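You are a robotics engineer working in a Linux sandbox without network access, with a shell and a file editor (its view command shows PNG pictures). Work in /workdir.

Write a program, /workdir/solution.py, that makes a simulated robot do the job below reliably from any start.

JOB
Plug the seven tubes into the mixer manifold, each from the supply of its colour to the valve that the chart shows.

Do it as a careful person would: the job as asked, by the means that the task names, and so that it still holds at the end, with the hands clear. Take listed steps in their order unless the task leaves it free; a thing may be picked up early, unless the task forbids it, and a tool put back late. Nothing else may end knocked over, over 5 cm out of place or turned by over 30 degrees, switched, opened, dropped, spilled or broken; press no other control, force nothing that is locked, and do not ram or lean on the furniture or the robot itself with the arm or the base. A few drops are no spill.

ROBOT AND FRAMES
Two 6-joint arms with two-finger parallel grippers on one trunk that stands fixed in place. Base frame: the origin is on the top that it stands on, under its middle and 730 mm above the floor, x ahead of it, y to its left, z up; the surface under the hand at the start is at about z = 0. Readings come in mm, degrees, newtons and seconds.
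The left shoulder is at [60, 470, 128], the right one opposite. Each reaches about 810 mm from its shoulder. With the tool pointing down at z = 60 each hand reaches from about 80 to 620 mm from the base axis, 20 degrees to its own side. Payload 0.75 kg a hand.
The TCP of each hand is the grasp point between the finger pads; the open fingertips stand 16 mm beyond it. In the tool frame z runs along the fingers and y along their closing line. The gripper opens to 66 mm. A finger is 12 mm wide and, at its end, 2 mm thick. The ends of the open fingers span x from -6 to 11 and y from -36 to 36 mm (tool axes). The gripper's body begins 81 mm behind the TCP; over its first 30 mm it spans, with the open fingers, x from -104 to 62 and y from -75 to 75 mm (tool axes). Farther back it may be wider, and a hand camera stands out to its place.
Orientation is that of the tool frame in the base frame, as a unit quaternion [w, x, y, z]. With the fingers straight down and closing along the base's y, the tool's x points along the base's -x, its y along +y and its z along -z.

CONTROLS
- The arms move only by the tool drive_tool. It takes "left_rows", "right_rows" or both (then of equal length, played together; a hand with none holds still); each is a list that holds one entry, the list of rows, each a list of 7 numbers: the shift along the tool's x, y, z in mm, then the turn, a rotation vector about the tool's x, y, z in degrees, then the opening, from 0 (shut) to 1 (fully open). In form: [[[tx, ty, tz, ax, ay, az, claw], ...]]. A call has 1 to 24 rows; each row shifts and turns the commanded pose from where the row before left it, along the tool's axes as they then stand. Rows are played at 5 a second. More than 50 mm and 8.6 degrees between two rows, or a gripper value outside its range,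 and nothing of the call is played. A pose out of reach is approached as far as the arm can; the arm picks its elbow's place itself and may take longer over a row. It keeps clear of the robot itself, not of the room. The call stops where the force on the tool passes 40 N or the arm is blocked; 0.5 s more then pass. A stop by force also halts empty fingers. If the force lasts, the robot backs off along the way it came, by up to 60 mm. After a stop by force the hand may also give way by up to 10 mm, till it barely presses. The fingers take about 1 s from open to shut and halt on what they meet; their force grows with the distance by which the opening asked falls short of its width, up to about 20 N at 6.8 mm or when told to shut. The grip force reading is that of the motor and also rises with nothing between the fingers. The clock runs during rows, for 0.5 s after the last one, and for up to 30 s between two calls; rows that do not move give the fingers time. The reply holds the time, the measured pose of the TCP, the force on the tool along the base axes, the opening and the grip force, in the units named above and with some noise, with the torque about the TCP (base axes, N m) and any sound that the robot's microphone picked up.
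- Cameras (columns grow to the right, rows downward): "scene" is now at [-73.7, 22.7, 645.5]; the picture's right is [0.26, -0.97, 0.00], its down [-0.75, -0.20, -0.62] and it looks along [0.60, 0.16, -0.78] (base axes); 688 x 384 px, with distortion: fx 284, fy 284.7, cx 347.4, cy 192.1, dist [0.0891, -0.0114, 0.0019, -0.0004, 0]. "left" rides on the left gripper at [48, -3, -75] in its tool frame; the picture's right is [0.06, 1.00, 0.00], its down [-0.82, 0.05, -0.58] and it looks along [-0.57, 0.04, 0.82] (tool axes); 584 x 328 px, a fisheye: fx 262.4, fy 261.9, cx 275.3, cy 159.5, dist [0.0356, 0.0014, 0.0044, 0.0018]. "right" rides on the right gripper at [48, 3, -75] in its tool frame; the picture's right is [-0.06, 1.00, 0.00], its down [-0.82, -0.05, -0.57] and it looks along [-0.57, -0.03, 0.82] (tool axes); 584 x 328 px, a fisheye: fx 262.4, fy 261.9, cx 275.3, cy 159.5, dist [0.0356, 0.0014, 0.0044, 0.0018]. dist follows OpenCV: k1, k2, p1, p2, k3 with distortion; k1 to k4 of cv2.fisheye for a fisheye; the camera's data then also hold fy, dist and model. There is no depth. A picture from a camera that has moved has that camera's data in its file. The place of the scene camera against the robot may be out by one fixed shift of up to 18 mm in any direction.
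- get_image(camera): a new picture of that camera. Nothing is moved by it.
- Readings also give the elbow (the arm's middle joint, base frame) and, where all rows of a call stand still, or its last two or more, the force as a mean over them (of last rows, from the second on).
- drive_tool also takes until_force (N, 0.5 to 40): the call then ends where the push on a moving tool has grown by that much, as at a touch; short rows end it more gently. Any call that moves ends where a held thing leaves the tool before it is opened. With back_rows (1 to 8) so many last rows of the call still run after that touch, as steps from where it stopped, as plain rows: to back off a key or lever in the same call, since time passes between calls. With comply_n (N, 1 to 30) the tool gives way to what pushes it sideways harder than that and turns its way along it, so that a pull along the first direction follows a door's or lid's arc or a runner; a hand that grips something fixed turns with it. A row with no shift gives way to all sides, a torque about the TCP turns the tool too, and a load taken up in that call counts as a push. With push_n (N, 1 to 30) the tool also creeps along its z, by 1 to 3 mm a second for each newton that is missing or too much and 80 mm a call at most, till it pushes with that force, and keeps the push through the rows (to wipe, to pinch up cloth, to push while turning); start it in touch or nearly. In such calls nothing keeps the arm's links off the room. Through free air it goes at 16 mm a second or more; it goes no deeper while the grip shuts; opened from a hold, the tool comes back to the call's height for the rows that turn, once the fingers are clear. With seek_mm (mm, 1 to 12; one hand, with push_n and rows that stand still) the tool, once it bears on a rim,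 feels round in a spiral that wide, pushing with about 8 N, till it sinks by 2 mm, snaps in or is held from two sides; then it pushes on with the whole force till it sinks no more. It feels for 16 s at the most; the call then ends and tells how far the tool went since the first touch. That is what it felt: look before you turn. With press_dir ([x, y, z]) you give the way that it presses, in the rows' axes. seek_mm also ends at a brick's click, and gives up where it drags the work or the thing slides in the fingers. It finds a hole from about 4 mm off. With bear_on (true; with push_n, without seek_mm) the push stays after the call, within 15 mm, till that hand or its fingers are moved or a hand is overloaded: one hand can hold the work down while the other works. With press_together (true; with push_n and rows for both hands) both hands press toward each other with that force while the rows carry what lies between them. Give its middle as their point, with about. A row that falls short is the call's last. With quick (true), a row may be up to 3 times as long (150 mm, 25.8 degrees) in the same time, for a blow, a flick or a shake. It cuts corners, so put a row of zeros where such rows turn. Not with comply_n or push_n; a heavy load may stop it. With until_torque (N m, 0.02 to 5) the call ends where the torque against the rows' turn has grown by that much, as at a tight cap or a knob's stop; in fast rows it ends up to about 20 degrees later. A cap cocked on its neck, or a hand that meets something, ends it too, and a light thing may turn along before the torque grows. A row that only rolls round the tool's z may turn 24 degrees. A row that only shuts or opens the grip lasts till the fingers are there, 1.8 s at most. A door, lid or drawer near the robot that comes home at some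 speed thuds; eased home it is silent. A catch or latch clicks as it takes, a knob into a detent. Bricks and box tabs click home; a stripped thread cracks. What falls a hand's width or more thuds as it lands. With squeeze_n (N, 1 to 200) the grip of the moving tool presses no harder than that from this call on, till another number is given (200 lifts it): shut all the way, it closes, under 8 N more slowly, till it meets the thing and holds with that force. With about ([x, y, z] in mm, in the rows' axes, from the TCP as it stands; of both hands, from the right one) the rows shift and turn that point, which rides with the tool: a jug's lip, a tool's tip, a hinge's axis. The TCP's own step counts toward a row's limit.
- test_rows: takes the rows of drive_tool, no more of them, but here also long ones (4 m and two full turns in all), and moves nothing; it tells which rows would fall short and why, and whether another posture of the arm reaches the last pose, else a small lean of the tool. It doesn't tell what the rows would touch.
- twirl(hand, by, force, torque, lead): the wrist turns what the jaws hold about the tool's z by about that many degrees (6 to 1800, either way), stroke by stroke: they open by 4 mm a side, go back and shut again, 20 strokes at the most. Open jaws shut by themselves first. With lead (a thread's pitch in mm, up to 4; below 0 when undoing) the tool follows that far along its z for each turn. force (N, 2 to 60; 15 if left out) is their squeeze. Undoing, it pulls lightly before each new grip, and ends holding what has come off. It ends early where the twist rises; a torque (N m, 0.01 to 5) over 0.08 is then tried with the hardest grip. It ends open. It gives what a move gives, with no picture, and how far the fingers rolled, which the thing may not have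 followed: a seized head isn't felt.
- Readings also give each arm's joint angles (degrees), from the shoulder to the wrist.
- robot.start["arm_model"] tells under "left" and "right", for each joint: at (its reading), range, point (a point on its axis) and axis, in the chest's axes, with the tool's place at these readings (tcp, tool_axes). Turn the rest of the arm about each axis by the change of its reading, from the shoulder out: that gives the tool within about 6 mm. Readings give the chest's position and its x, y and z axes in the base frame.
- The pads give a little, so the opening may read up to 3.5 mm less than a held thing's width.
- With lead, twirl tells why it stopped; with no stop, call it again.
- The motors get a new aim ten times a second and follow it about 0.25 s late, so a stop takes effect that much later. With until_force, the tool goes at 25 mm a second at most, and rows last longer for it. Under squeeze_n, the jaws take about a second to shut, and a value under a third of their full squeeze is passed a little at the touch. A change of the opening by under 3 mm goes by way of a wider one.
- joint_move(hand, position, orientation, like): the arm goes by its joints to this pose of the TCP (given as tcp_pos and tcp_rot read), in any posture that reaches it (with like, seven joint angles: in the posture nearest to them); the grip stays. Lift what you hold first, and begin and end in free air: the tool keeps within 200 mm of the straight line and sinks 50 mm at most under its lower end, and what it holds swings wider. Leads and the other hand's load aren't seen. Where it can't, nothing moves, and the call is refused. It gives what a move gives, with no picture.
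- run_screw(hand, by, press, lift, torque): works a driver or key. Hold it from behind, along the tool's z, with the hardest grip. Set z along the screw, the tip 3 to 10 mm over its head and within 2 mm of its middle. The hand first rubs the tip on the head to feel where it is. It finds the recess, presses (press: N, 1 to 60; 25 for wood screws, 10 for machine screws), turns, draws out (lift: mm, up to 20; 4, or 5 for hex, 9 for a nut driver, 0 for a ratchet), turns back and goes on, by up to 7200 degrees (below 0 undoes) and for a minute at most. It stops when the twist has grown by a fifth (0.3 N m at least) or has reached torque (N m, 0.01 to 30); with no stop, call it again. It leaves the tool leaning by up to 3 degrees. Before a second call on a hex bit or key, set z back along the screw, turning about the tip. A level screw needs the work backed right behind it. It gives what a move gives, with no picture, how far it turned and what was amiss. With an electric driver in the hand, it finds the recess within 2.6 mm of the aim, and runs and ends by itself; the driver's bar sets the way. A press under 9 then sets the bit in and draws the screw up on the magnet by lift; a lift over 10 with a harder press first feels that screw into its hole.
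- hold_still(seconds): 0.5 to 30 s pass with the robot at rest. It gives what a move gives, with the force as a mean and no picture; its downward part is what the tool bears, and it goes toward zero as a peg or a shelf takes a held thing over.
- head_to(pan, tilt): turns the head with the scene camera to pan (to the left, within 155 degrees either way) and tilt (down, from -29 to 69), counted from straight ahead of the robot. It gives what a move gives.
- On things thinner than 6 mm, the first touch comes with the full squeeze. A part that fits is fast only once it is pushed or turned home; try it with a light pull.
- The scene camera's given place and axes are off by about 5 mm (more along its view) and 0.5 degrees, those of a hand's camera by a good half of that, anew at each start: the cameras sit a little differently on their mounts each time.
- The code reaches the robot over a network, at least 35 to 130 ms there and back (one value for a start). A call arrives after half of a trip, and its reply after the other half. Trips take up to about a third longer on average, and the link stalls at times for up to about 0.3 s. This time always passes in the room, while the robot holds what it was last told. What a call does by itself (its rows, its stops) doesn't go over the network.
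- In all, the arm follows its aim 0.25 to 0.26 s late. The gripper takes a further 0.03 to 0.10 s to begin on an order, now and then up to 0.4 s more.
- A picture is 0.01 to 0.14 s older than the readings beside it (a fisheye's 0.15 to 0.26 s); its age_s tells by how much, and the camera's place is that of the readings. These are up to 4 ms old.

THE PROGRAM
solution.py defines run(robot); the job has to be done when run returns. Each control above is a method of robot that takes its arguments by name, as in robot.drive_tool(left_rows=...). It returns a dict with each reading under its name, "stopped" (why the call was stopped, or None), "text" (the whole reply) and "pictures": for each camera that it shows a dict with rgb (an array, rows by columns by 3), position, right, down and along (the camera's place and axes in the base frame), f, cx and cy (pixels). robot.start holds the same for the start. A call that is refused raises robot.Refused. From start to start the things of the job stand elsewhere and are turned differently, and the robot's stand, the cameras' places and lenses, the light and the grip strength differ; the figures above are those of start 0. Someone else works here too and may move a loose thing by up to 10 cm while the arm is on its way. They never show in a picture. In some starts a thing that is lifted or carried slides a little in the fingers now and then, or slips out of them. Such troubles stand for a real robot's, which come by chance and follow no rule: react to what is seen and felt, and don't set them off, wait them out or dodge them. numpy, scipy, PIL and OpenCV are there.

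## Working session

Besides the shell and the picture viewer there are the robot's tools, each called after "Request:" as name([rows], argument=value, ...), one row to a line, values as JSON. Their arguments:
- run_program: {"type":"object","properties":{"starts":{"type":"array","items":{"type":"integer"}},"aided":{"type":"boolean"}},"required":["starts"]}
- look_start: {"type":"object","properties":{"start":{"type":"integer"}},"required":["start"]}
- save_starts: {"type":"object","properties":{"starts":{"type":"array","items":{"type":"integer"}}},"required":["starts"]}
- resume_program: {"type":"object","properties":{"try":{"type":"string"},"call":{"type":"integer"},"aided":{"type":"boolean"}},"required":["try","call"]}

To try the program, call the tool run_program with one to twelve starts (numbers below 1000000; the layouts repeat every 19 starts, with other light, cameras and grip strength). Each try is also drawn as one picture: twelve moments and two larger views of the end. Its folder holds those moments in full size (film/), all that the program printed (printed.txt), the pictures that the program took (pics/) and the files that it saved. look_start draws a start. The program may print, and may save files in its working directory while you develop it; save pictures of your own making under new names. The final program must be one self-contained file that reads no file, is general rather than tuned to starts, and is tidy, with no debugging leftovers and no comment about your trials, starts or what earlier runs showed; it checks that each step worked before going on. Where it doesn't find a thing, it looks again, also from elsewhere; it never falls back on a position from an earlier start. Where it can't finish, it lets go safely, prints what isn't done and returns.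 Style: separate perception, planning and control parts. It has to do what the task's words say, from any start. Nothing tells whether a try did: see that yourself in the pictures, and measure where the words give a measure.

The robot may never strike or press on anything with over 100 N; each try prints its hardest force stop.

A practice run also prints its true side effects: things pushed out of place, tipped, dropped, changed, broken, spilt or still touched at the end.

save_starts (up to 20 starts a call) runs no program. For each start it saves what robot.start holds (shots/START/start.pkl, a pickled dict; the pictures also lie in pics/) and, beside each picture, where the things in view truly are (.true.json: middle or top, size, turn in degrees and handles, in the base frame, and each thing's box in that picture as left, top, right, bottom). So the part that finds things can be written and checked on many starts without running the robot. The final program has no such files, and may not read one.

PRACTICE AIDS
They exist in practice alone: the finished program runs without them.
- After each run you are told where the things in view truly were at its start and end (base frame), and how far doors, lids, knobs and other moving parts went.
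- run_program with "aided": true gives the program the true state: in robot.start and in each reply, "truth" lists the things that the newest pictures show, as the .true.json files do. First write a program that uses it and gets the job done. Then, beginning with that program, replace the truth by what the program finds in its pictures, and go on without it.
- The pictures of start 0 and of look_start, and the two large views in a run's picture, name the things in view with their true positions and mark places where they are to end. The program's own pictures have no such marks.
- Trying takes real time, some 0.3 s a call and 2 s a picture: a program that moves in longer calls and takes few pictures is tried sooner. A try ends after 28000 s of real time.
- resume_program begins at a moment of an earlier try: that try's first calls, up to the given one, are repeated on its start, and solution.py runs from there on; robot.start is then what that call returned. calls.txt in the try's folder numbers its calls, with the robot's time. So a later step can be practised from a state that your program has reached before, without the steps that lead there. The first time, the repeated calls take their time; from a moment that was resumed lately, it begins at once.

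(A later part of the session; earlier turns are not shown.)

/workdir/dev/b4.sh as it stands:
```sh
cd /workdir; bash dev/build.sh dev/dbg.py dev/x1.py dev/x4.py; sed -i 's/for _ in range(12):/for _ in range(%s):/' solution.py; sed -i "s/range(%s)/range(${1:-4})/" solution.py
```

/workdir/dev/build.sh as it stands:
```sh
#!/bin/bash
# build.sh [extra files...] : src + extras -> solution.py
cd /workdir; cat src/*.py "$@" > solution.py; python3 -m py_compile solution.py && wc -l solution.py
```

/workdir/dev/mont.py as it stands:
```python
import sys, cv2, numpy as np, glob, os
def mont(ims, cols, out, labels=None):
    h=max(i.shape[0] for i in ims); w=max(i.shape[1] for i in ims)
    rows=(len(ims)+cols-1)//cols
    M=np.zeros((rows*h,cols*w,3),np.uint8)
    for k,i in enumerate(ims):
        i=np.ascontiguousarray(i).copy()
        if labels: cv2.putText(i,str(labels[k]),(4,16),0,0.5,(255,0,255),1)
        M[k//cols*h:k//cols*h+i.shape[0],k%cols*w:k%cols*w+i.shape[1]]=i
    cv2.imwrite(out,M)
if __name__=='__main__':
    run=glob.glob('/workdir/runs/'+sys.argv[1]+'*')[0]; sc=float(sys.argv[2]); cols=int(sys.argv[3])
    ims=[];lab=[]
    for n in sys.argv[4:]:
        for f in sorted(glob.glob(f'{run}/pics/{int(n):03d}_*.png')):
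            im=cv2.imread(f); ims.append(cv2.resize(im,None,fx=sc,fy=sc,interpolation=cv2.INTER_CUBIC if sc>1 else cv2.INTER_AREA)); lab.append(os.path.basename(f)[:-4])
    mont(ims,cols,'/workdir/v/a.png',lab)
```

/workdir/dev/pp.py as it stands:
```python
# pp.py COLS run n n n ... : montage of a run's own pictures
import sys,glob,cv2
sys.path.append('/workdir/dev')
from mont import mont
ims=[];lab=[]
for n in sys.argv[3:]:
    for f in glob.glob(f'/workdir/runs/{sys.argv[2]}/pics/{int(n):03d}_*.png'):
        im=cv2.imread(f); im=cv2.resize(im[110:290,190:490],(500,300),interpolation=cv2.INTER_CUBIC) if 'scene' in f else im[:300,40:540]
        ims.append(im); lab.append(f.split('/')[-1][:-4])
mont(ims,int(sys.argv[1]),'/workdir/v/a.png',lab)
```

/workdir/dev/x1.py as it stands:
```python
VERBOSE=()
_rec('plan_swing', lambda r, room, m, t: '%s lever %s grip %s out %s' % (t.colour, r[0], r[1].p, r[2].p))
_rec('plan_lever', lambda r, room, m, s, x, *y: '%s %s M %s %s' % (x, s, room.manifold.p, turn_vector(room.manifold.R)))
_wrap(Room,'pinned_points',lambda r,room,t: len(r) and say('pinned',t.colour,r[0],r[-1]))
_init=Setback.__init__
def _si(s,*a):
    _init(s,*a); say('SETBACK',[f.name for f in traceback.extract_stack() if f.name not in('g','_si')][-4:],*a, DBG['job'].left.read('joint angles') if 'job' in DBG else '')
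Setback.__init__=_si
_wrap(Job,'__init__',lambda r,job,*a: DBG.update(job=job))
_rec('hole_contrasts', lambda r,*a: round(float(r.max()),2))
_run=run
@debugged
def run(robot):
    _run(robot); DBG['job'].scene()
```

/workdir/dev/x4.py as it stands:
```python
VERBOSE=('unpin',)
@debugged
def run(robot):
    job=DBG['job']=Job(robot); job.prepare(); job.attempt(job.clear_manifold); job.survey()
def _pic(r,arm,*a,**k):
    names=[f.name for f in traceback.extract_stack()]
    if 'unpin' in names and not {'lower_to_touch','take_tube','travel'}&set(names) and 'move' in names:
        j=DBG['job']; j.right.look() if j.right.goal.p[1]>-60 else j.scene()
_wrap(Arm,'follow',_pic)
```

View /workdir/v/a.png

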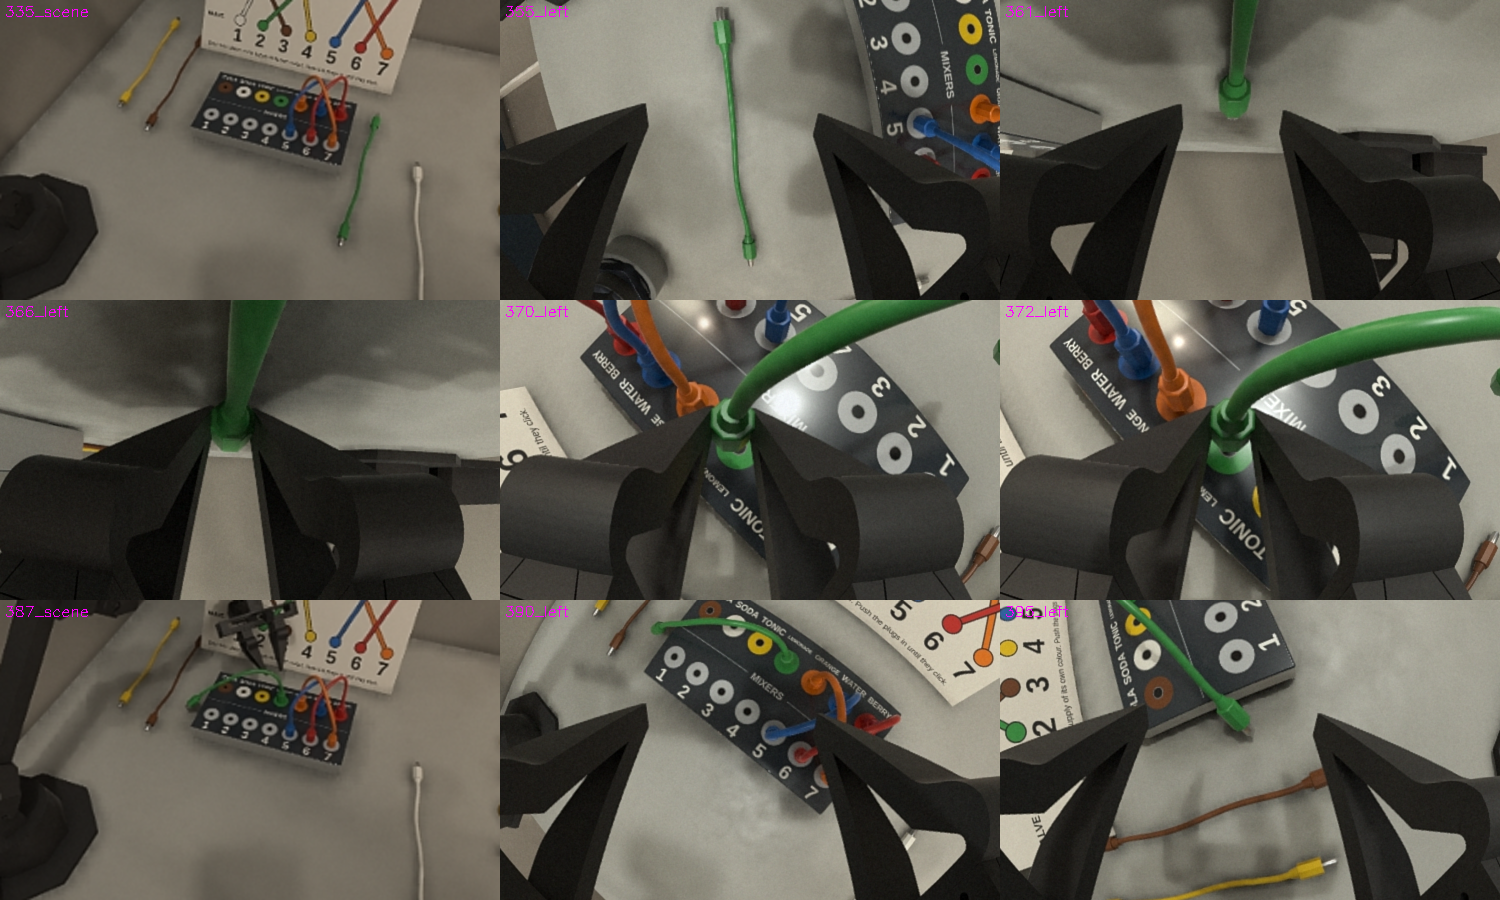

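```bash
cd /workdir && ls runs/059_start205512/pics | grep png | sort -n | head -75 | tr '\n' ' '; cat dev/t76.py
```

```text
000_left.png 000_right.png 000_scene.png 001_left.png 002_right.png 008_scene.png 010_left.png 013_left.png 015_left.png 018_left.png 022_left.png 025_left.png 027_left.png 033_right.png 035_right.png 038_right.png 040_right.png 043_right.png 046_right.png 048_scene.png 050_left.png 053_left.png 055_left.png 105_scene.png 107_left.png 109_left.png 113_left.png 158_scene.png 161_left.png 163_left.png 167_scene.png 168_scene.png 170_left.png 172_left.png 174_left.png 191_left.png 193_left.png 196_left.png 200_left.png 205_left.png 207_left.png 219_left.png 234_scene.png 237_left.png 239_left.png 241_left.png 243_left.png 247_left.png 251_left.png 254_left.png 256_left.png 272_scene.png 274_right.png 276_right.png 278_right.png 280_right.png 282_right.png 301_scene.png 303_right.png 305_right.png 308_right.png 323_left.png 325_left.png 330_left.png 334_left.png 338_left.png 340_left.png 353_scene.png 356_left.png 358_left.png 360_left.png 362_left.png 365_left.png 369_left.png 374_left.png exec(open('dev/lib.py').read())
K=Kinematics(shot(0),'left'); E=[]
for name,n,c,room,held,tool in pickle.load(open('dev/arch.pkl','rb')):
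    sup=room.seat(room.socket_of(c,SUPPLY)); seat=room.seat(room.socket_of(c,VALVE))

    try: side,path=plan_way(room,K,c,seat,held,(180,170,190,200,210,220),partial(plan_arch,K,held,tool*held,sup,seat))
    except Setback: print(name,n,c,'no plan',(tool*held).p-sup.p,K.joints(tool).round()); continue
    P=[t*held for t in path]; dist=np.array([length(p(-49*Z)-sup(-49*Z)) for p in P]); Q=np.array([K.joints(t) for t in [tool]+path])
    e=[dist[0],dist.max(),len(path),np.abs(np.diff(Q,axis=0)).max(),room.clearances(path,hand_balls(14))[0].min(),min(map(K.margin,path))]; E.append(e)
    if e[1]>143 or e[2]>40 or e[5]<3: print(name,n,c,np.round(e),dist.argmax())
print(len(E)); print(np.percentile(E,[0,5,50,90,95,99,100],axis=0).round(1))
```

```bash
cd /workdir && python3 dev/pp.py 3 059_start205512 48 50 55 105 107 109 113 158 161; sed -n '48,165p' runs/059_start205512/calls.txt | awk '{printf "%s:%s%s ",$1,$2,($4=="drive_tool"?"":"["$4"]")}'
```

```text
48:89.0 49:89.9 50:90.7 51:92.1 52:96.2 53:98.6 54:99.5 55:100.3 56:101.1 57:101.9 58:102.8 59:103.6 60:104.4 61:105.2 62:106.0 63:106.9 64:107.7 65:108.5 66:109.4 67:110.2 68:111.1 69:111.9 70:113.3 71:114.1 72:115.0 73:115.8 74:116.6 75:117.5 76:122.3 77:127.8 78:129.2 79:134.0 80:139.1 81:143.1 82:144.3 83:146.0 84:150.6 85:150.7[get_image] 86:155.3 87:155.4[get_image] 88:156.9 89:157.0[get_image] 90:163.8 91:164.7 92:164.9[get_image] 93:166.3 94:167.7 95:168.5 96:169.4 97:170.2 98:171.0 99:171.8 100:173.2 101:178.7 102:184.1 103:186.5 104:187.3 105:188.1 106:188.9 107:189.8 108:190.6 109:191.4 110:192.2 111:193.1 112:193.9 113:194.7 114:195.6 115:196.4 116:197.2 117:198.1 118:199.0 119:199.8 120:201.4 121:202.3 122:207.1 123:211.4 124:216.2 125:221.3 126:226.8 127:232.0 128:234.0 129:235.6 130:241.1 131:241.2[get_image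] 132:247.5 133:248.7 134:248.8[get_image] 135:250.3 136:250.4[get_image] 137:256.5 138:257.5 139:257.6[get_image] 140:258.4[get_image] 141:262.0 142:262.1[get_image] 143:263.6 144:263.7[get_image] 145:266.6 146:266.7[get_image] 147:268.0 148:269.4 149:270.3 150:271.1 151:271.9 152:272.7 153:273.6 154:274.8 155:277.2 156:282.3 157:285.1 158:286.5 159:288.1 160:290.1 161:290.2[get_image] 162:291.6 163:291.7[get_image] 164:295.5 165:296.7 
```

View /workdir/v/a.png

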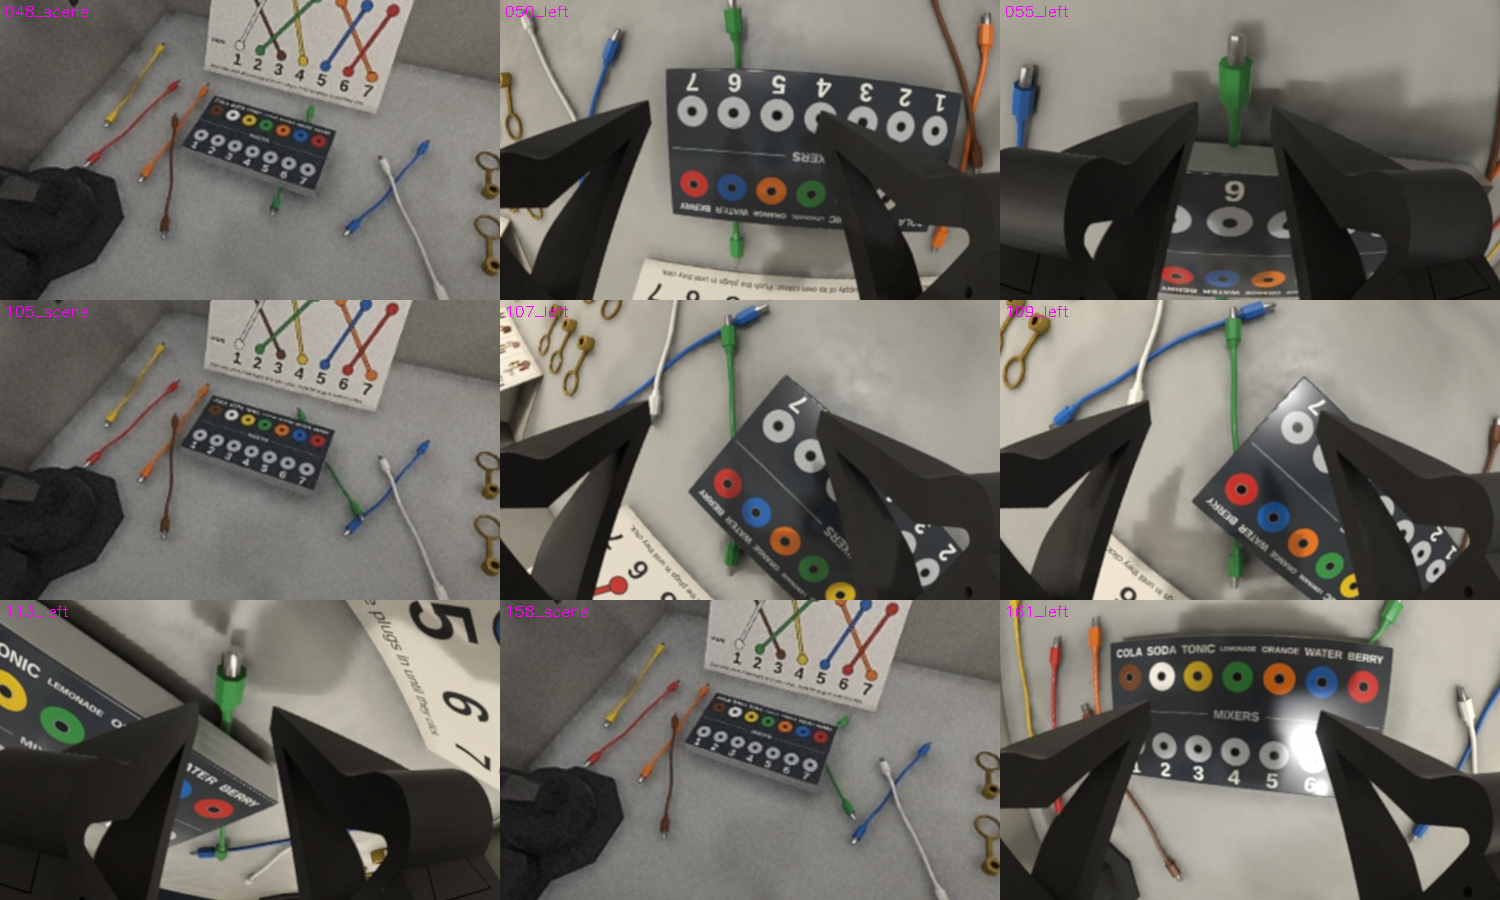

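```bash
cd /workdir && bash dev/b4.sh 3
```

```text
2036 solution.py
```

Request:
run_program(starts=[205512], aided=true)

```text
start 205512: the program ran to its end; ended at 246 s after 159 calls; force stops 0; side effects: none; picture: runs/060_start205512/film.png
truly, at the start (base frame, mm): brown tube middle [220.0, 338.0, 6.0]; brown plug middle [109.0, 288.0, 7.0], turned 114.0 degrees; brown plug middle [331.0, 388.0, 8.0], turned 115.0 degrees; white tube middle [267.0, -117.0, 6.0]; white plug middle [160.0, -176.0, 7.0], turned 118.0 degrees; white plug middle [374.0, -58.0, 8.0], turned 120.0 degrees; yellow tube middle [409.0, 530.0, 5.0]; yellow plug middle [287.0, 522.0, 7.0], turned 94.0 degrees; yellow plug middle [531.0, 538.0, 7.0], turned 94.0 degrees; green tube middle [329.0, 115.0, 6.0]; green plug middle [207.0, 115.0, 21.0], turned 89.0 degrees; green plug middle [453.0, 116.0, 18.0], turned 94.0 degrees; orange tube middle [315.0, 374.0, 5.0]; orange plug middle [193.0, 379.0, 7.0], turned 88.0 degrees; orange plug middle [437.0, 369.0, 7.0], turned 88.0 degrees; blue tube middle [331.0, -79.0, 5.0]
truly, at the end (base frame, mm): brown tube middle [220.0, 338.0, 6.0]; brown plug middle [109.0, 288.0, 7.0], turned 114.0 degrees; brown plug middle [331.0, 388.0, 8.0], turned 115.0 degrees; white tube middle [260.0, -119.0, 6.0]; white plug middle [155.0, -179.0, 7.0], turned 120.0 degrees; white plug middle [367.0, -59.0, 8.0], turned 119.0 degrees; yellow tube middle [409.0, 530.0, 5.0]; yellow plug middle [287.0, 522.0, 7.0], turned 94.0 degrees; yellow plug middle [531.0, 538.0, 7.0], turned 94.0 degrees; green tube middle [361.0, 10.0, 6.0]; green plug middle [245.0, -28.0, 7.0], turned 109.0 degrees; green plug middle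 [479.0, 42.0, 8.0], turned 105.0 degrees; orange tube middle [315.0, 374.0, 5.0]; orange plug middle [193.0, 379.0, 7.0], turned 88.0 degrees; orange plug middle [437.0, 369.0, 7.0], turned 88.0 degrees; blue tube middle [323.0, -81.0, 5.0]
```

```bash
cd /workdir && grep -vE "track_man| cal " runs/060_start205512/printed.txt | cut -c1-125 | sed 's/  */ /g'
```

```text
[42 79] pinned green [-74.9 -77.9 -29.8] [ 74.7 -75.9 -23.9]
[42 79] pinned green [-74.9 -77.9 -29.8] [ 74.7 -75.9 -23.9]
[42 79] fit_plug [15, 16] green [216.8 113.1 19.4] pin [-9.8 -0.5 2.1] score 0.74 err [ 6.8 -2.1 -1. ] tilt 102/105
[42 79] fit_plug [15, 16] green [457.6 111.8 14.4] pin [10. 0.6 0.4] score 0.74 err [ 7.6 -4. -3.5] tilt 92/102
[42 79] pinned green [-74.9 -78.8 -32.3] [ 74.8 -73.6 -31.7]
[42 79] plan_swing green lever (np.float64(62.0), 15) grip [223.3 113.1 17. ] out [262.9 -18.4 23. ]
[43 82] l [223.3 113.1 67. ] err [1. 0. 1.] F [ 1.4 -3.9 -0.7] w 27.9 o [ 0.4 -0.1 -1. ]
[45 83] l [223.3 113.1 35. ] err [-0.6 0.7 -0.3] F [ 0.4 -0.6 1.8] w 27.9 o [ 0.9 1. -0.7]
[46 85] l [223.3 113.1 18.5] err [-0. -1.3 -0. ] F [ 1.3 -0.7 1.5] w 27.9 o [ 0.7 0.3 -1.2]
[47 86] l [223.3 113.1 18. ] err [-0. -1.2 0.3] F [ 0.1 -1. 1.1] w 27.9 o [ 0.3 0.2 -0.5]
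[48 86] l [223.3 113.1 17.5] err [ 0.1 -0.8 -0.1] F [-0.3 -1.1 2.7] w 27.9 o [ 0.2 1.1 -0.9]
[49 87] l [223.3 113.1 17. ] err [-0.3 -0.4 -0.2] F [ 0.5 -0.4 1.9] w 27.9 o [0.4 0.7 0. ]
[50 88] l [223.3 113.1 16.5] err [-0.3 -0.3 0.2] F [ 1.3 -0.4 1.4] w 27.9 o [-0.4 0.9 0. ]
[51 89] l [223.3 113.1 16. ] err [-0.3 -0.3 -0. ] F [0.1 0.9 5.2] w 27.9 o [ 0.9 0.4 -0.4]
[52 90] l [223.3 113.1 16. ] err [-0.3 -0.8 -0.1] F [-1.7 2. 8.4] w 13.9 o [-0.2 0.6 -0.8]
[52 90] plan_lever 62.0 -1 M [339.4 189.2 33.6] [-1. 0.2 -2.3]
[53 94] r [408.4 12.8 65.2] err [-0.5 0. 3.7] F [-4.5 -3.1 1.3] w 65.9 o [-0.4 0.9 6. ]
[54 97] r [400.9 45.5 43.4] err [ 0.4 -0.6 0.4] F [-2.6 -4.1 1. ] w 65.9 o [0.2 0.9 7.3]
[56 98] r [400.9 45.5 42.9] err [1. 0.2 0.3] F [-3. -3.3 0.5] w 65.9 o [-0.1 0.7 7. ]
[57 98] r [400.9 45.5 42.4] err [1.4 0.4 0.8] F [-3.8 -4. 1.1] w 65.9 o [-0.3 1.4 6.8]
[58 99] r [400.9 45.5 41.9] err [1.5 0.4 1.2] F [-3.3 -2.4 1.3] w 65.9 o [-0.5 1.5 8.2]
[59 100] r [400.9 45.5 41.4] err [1.4 0.4 0.5] F [-2.9 -3.1 1.8] w 65.9 o [-0.6 1.8 7.4]
[60 101] r [400.9 45.5 40.9] err [1.2 0.4 0.1] F [-1.7 -2.4 1.4] w 65.9 o [-0.7 1.3 7.3]
[61 102] r [400.9 45.5 40.4] err [1.2 0.5 0.6] F [-1.8 -2. 2.1] w 65.9 o [-0.3 1.3 8.5]
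[62 102] r [400.9 45.5 39.9] err [1.4 0.5 0.6] F [-2.8 -2.7 0.4] w 65.9 o [-1. 0.9 6.9]
[63 103] r [400.9 45.5 39.4] err [1.6 0.9 1.5] F [0.5 1.2 2.4] w 65.9 o [-0.6 1.6 7.9]
[64 104] r [400.9 45.5 38.9] err [1.6 0.9 1.6] F [-0.3 -0.5 1.7] w 65.9 o [-0.6 0.3 8. ]
[65 105] r [400.9 45.5 38.4] err [1.5 0.9 1.8] F [-0.6 -0.2 0.3] w 65.9 o [-0.7 0.3 8.6]
[66 106] r [400.9 45.5 37.9] err [1.4 0.8 1.2] F [-2.7 -3.4 2.2] w 65.9 o [-0.3 0.5 7.3]
[67 107] r [400.9 45.5 37.4] err [1.4 0.8 1.7] F [ 0.3 -1.3 2.6] w 65.9 o [-0.5 1.1 7.8]
[68 107] r [400.9 45.5 36.9] err [1.5 0.8 2.2] F [-0.9 -1.9 2.6] w 65.9 o [-0.2 1. 7.9]
[69 108] r [400.9 45.5 36.4] err [1.5 0.7 2.6] F [1. 0.4 2.6] w 65.5 o [-0.4 1.3 7.5]
[70 109] r [400.9 45.5 35.9] err [1.5 0.6 3. ] F [ 0.6 -0.7 5.8] w 65.3 o [-0.5 1.2 8.1]
[71 110] r [399.2 52.5 35.9] err [-2.6 3.6 3.3] F [-4. -6.2 3.2] w 65.9 o [-0.1 1.1 6.9]
[73 111] r [399. 53.5 35.9] err [-2.2 2.8 3.3] F [-4.7 -7.5 3.8] w 65.9 o [-0.6 0.4 7. ]
[75 112] r [398.8 54.6 35.9] err [-1.7 2. 3.3] F [-6.2 -9.5 4.9] w 65.9 o [-0.2 0.5 6.2]
[77 113] r [398.5 55.6 35.9] err [-1.5 1.1 3.1] F [ -7.5 -11.1 5.5] w 65.9 o [-0.1 1.3 7.5]
[79 114] r [398.3 56.6 35.9] err [-0.6 1.5 3.1] F [ -6.3 -11.1 4.7] w 65.9 o [-0.8 1.7 6.8]
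[81 115] r [398.1 57.6 35.9] err [-0.2 0.6 3.1] F [ -6. -10.8 4.7] w 65.9 o [-0.8 0.7 7.3]
[83 116] r [397.8 58.6 35.9] err [ 0.2 -0.3 3. ] F [ -6.5 -13.5 4.9] w 65.9 o [-0.7 1.7 7.1]
[85 121] r [421.7 60.2 30. ] err [-3.3 0.3 4.7] F [-19.5 -24.3 9.8] w 65.9 o [0.4 1. 7.1]
[88 128] l [262.9 -18.4 23. ] err [ 0.9 0.2 -2.2] F [-2.1 6.1 -0.2] w 13.7 o [-16.5 -20.4 9. ]
[90 133] r [397.8 58.6 35.9] err [1. 0.1 3.3] F [2.5 0.5 1.8] w 65.7 o [-1.1 3.7 0.1]
[92 138] r [409.1 9.9 75.9] err [-1.4 -0.8 -3.5] F [ 3.4 3.4 -2.3] w 65.9 o [-1.8 3.2 0.5]
[94 143] r [ 190. -330. 300.] err [-4.8 -4.4 4.5] F [ 0.9 -0.2 -3.1] w 65.9 o [-1.4 2.8 0.5]
[95 144] l [262.9 -18.4 23. ] err [ 1. -0.9 -1.8] F [-0.8 3.6 0. ] w 27.5 o [-0.4 -1. -2.4]
[96 146] l [262.9 -18.4 73. ] err [ 1. -0.5 -4.4] F [-0.5 0.1 -2.2] w 27.5 o [-0.2 -0.4 -1.9]
[103 157] lies_on ('blue', 'green', False)
[103 157] pinned green [ 11.2 -141.5 -33.1] [ 67.7 -79.9 -23.9]
[103 157] pinned green [ 11.2 -141.5 -33.1] [ 67.7 -79.9 -23.9]
[103 157] fit_plug [32, 33] green [260.8 -27.4 10.7] pin [-7.4 -6.7 -0.4] score 0.74 err [ 6.6 -2.4 -3.4] tilt 88/97
[103 157] fit_plug [32, 33] green [433.2 140.2 5.9] pin [ 5.9 5.9 -5.5] score 0.50 err [10. -2.1 -6.7] tilt 56/105
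[103 157] pinned green [ 4. -141.3 -33.1] [ 76.4 -65.2 -31.5]
[103 157] plan_swing green lever [-50. -45.] grip [437.5 138.6 20.1] out [472.8 43.4 22.6]
[105 164] l [455. 139.2 66.9] err [ 1.2 -0.9 -0.8] F [-5.3 3.9 -0.9] w 27.5 o [-0.4 0.6 0. ]
[107 166] l [443.8 138.8 36.9] err [-1.3 0.9 -3.9] F [ 6.5 -4.9 0. ] w 27.5 o [ 0.8 -0.3 -0.7]
[108 167] l [437.5 138.6 21.6] err [-0.6 -1. -0.1] F [ 7.2 -4. -1.1] w 27.5 o [ 0.4 0.4 -0.2]
[109 168] l [437.5 138.6 21.1] err [-1.1 -0.8 -0.9] F [ 2.5 -2. -0.1] w 27.3 o [ 0.9 0.9 -0.5]
[110 168] l [437.5 138.6 20.6] err [-1.7 -1.3 0.2] F [ 1. -0.5 0.4] w 27.5 o [0.4 0.3 0. ]
[111 169] l [437.5 138.6 20.1] err [-1.5 -1.5 0.6] F [ 0.2 -0.2 0.5] w 27.5 o [0.5 0.5 0.7]
[112 170] l [437.5 138.6 19.6] err [-1.5 -1.6 1. ] F [-0.8 1.2 3.6] w 27.3 o [ 0.1 -0.2 -0.6]
[113 171] l [437.5 138.6 19.1] err [-1.5 -1.6 1.5] F [-0.8 1.2 4.4] w 27.3 o [ 0.9 -0.6 0.5]
[114 172] l [437.5 138.6 18.6] err [-1.4 -1.7 1.9] F [ 0.9 -1.1 6.2] w 27.1 o [ 0.6 0.1 -0.8]
[115 173] l [437.5 138.6 18.6] err [-1.2 -1.5 1.2] F [-1.1 0.3 3.6] w 14.3 o [-0.3 -0.3 -0.6]
[115 173] plan_lever -50.0 -1 M [339.4 189.2 33.6] [-1. 0.2 -2.3]
[117 184] r [249.9 24.3 65.2] err [-0.2 -0.6 3. ] F [-0.9 -1.8 0.7] w 65.9 o [ 0.2 -0.8 4.5]
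[118 186] r [274.8 47. 43.5] err [-0.5 -0.4 1.7] F [-1.4 -4.2 1.3] w 65.9 o [1.5 0.3 5.1]
[120 187] r [274.8 47. 43. ] err [ 0.5 -0.1 1.7] F [-0.2 -2. 0.8] w 65.9 o [ 0.5 -0.4 4.4]
[121 188] r [274.8 47. 42.5] err [0.5 0. 2.4] F [-0.4 -2.1 0.2] w 65.9 o [-0.1 0.1 4.1]
[122 189] r [274.8 47. 42. ] err [0.7 0.4 3. ] F [-0.3 -2.1 1.2] w 65.9 o [ 0.8 -0.4 4.8]
[123 190] r [274.8 47. 41.5] err [0.7 0.4 2.1] F [ 0.2 -1.4 1. ] w 65.9 o [ 0.4 -0.2 4.6]
[124 190] r [274.8 47. 41. ] err [0.7 0.7 2.8] F [ 0.4 -0.7 0.9] w 65.9 o [ 1.6 -0.6 3.8]
[125 191] r [274.8 47. 40.5] err [0.7 0.8 3.1] F [-0.1 -0.8 1.4] w 65.9 o [ 0.3 -0.2 4. ]
[126 192] r [274.8 47. 40. ] err [ 1.9 -0.6 2.6] F [ 0.9 -2.6 1.1] w 65.9 o [0. 1.1 4.4]
[127 193] r [274.8 47. 39.5] err [ 1.9 -0.7 2.8] F [ 0.1 -2. 0.8] w 65.9 o [ 0.3 -0.5 4.9]
[128 194] r [274.8 47. 39. ] err [ 1.7 -0.9 1.9] F [-0.4 -1. 1.6] w 65.9 o [-0.2 0.2 4.4]
[129 195] r [274.8 47. 38.5] err [ 1.7 -0.8 2.3] F [-0.1 -0.4 2. ] w 65.9 o [-0.1 0.8 4.2]
[130 196] r [274.8 47. 38. ] err [ 1.8 -0.3 3. ] F [1.1 0.3 2.7] w 65.9 o [0.6 0.6 4.8]
[131 196] r [274.8 47. 37.5] err [ 1.9 -0.4 3.3] F [-0.1 0.4 0.2] w 65.9 o [ 0.2 -0.3 4.5]
[132 197] r [274.8 47. 37. ] err [ 2. -0.5 3.9] F [0. 0.9 1.7] w 65.9 o [-0.6 0.7 5.1]
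[133 198] r [274.8 47. 36.5] err [ 1.8 -0.4 3.5] F [1. 0.1 1.3] w 65.9 o [ 0.5 -0.3 3.2]
[134 199] r [274.8 47. 36. ] err [ 1.7 -0.7 3.2] F [0.3 1.7 0.8] w 65.9 o [ 0.6 -0.4 4.2]
[135 200] r [274.8 47. 35.5] err [ 1.8 -0.9 2.9] F [0.8 1. 1.5] w 65.9 o [ 0.4 -0.8 4.5]
[136 201] r [282.1 53.6 35.5] err [ 5.3 -1.9 3.1] F [-0.7 -4.9 0.5] w 65.9 o [ 0.5 -0.4 3.6]
[138 202] r [283.1 54.6 35.5] err [ 5. -2.2 2.7] F [-1.5 -5.1 1. ] w 65.9 o [0.3 0.3 3.9]
[140 204] r [284.2 55.6 35.5] err [ 4.6 -2.8 2.8] F [-3.2 -8.5 3.1] w 65.9 o [0.6 0.4 4.6]
[142 204] r [285.2 56.5 35.5] err [ 3.6 -3.5 2.8] F [ -4.5 -12.2 3.4] w 65.9 o [-0.1 -0.2 4.3]
[144 210] r [298.6 36.5 30. ] err [ 7.6 -6. 3.3] F [ -5.4 -12.8 5.1] w 65.5 o [0.3 1.2 2.3]
[146 215] l [472.8 43.4 22.6] err [ 3.2 -1.3 4.2] F [ 0.4 -0.5 2.2] w 14.3 o [-1.5 -3.3 -2.1]
[148 220] r [285.2 56.5 35.5] err [12.8 -7.5 2.7] F [ -1.1 -10.6 4. ] w 65.9 o [1.7 0.3 2. ]
[150 225] r [248.3 22.8 75.5] err [ 1.2 -0.7 1.5] F [ 0.2 4.2 -2.7] w 65.9 o [0.6 0.2 2.5]
[153 236] r [ 190. -330. 300.] err [-4.6 -3.4 4. ] F [ 0.2 -0.3 -2.5] w 65.9 o [-0.1 0. 4. ]
[154 237] l [472.8 43.4 22.6] err [ 2.7 -1.6 2.3] F [ 1.7 -1. 0.9] w 28.3 o [ 0. -0.1 -2. ]
[155 239] l [470.8 54.5 71.3] err [-0.1 -0.7 -1.3] F [ 0.8 -0.6 -3.6] w 28.3 o [-0.5 1.5 -1.3]
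[159 244] real 234.08480310440063
 
```

```bash
cd /workdir && ls runs/059_start205512/pics | grep png | sort -n | sed -n '76,175p' | sed 's/.png//' | tr '\n' ' '
```

```text
376_left 391_scene 393_left 395_left 397_left 399_left 401_left 416_scene 418_left 420_left 423_left 439_left 441_left 445_left 449_left 453_left 455_left 468_scene 471_left 473_left 475_left 477_left 480_left 484_left 488_left 490_left 506_scene 508_left 510_left 540_scene 543_left 545_left 548_scene 550_left 552_left 580_scene 583_left 585_left 588_scene 590_left 592_left 595_left 606_scene 609_left 611_left 614_scene 616_left 618_left 621_left 634_scene 637_left 639_left 642_scene 644_left 646_left 648_scene 651_left 653_left 656_scene 658_left 660_left 663_left 675_scene 678_left 680_left 683_scene 685_left 687_left 690_left 704_scene 707_left 709_left 712_scene 714_left 716_left 718_left 729_scene 732_left 734_left 737_scene 739_left 741_left 744_left 756_scene 759_left 761_left 764_scene 766_left 768_left 770_scene 773_left 775_left 778_scene 780_left 782_left 784_left 797_scene 800_left 802_left 805_scene 
```

```bash
cd /workdir && python3 dev/pp.py 3 059_start205512 508 510 550 590 592 595
```

```text
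(no output)
```

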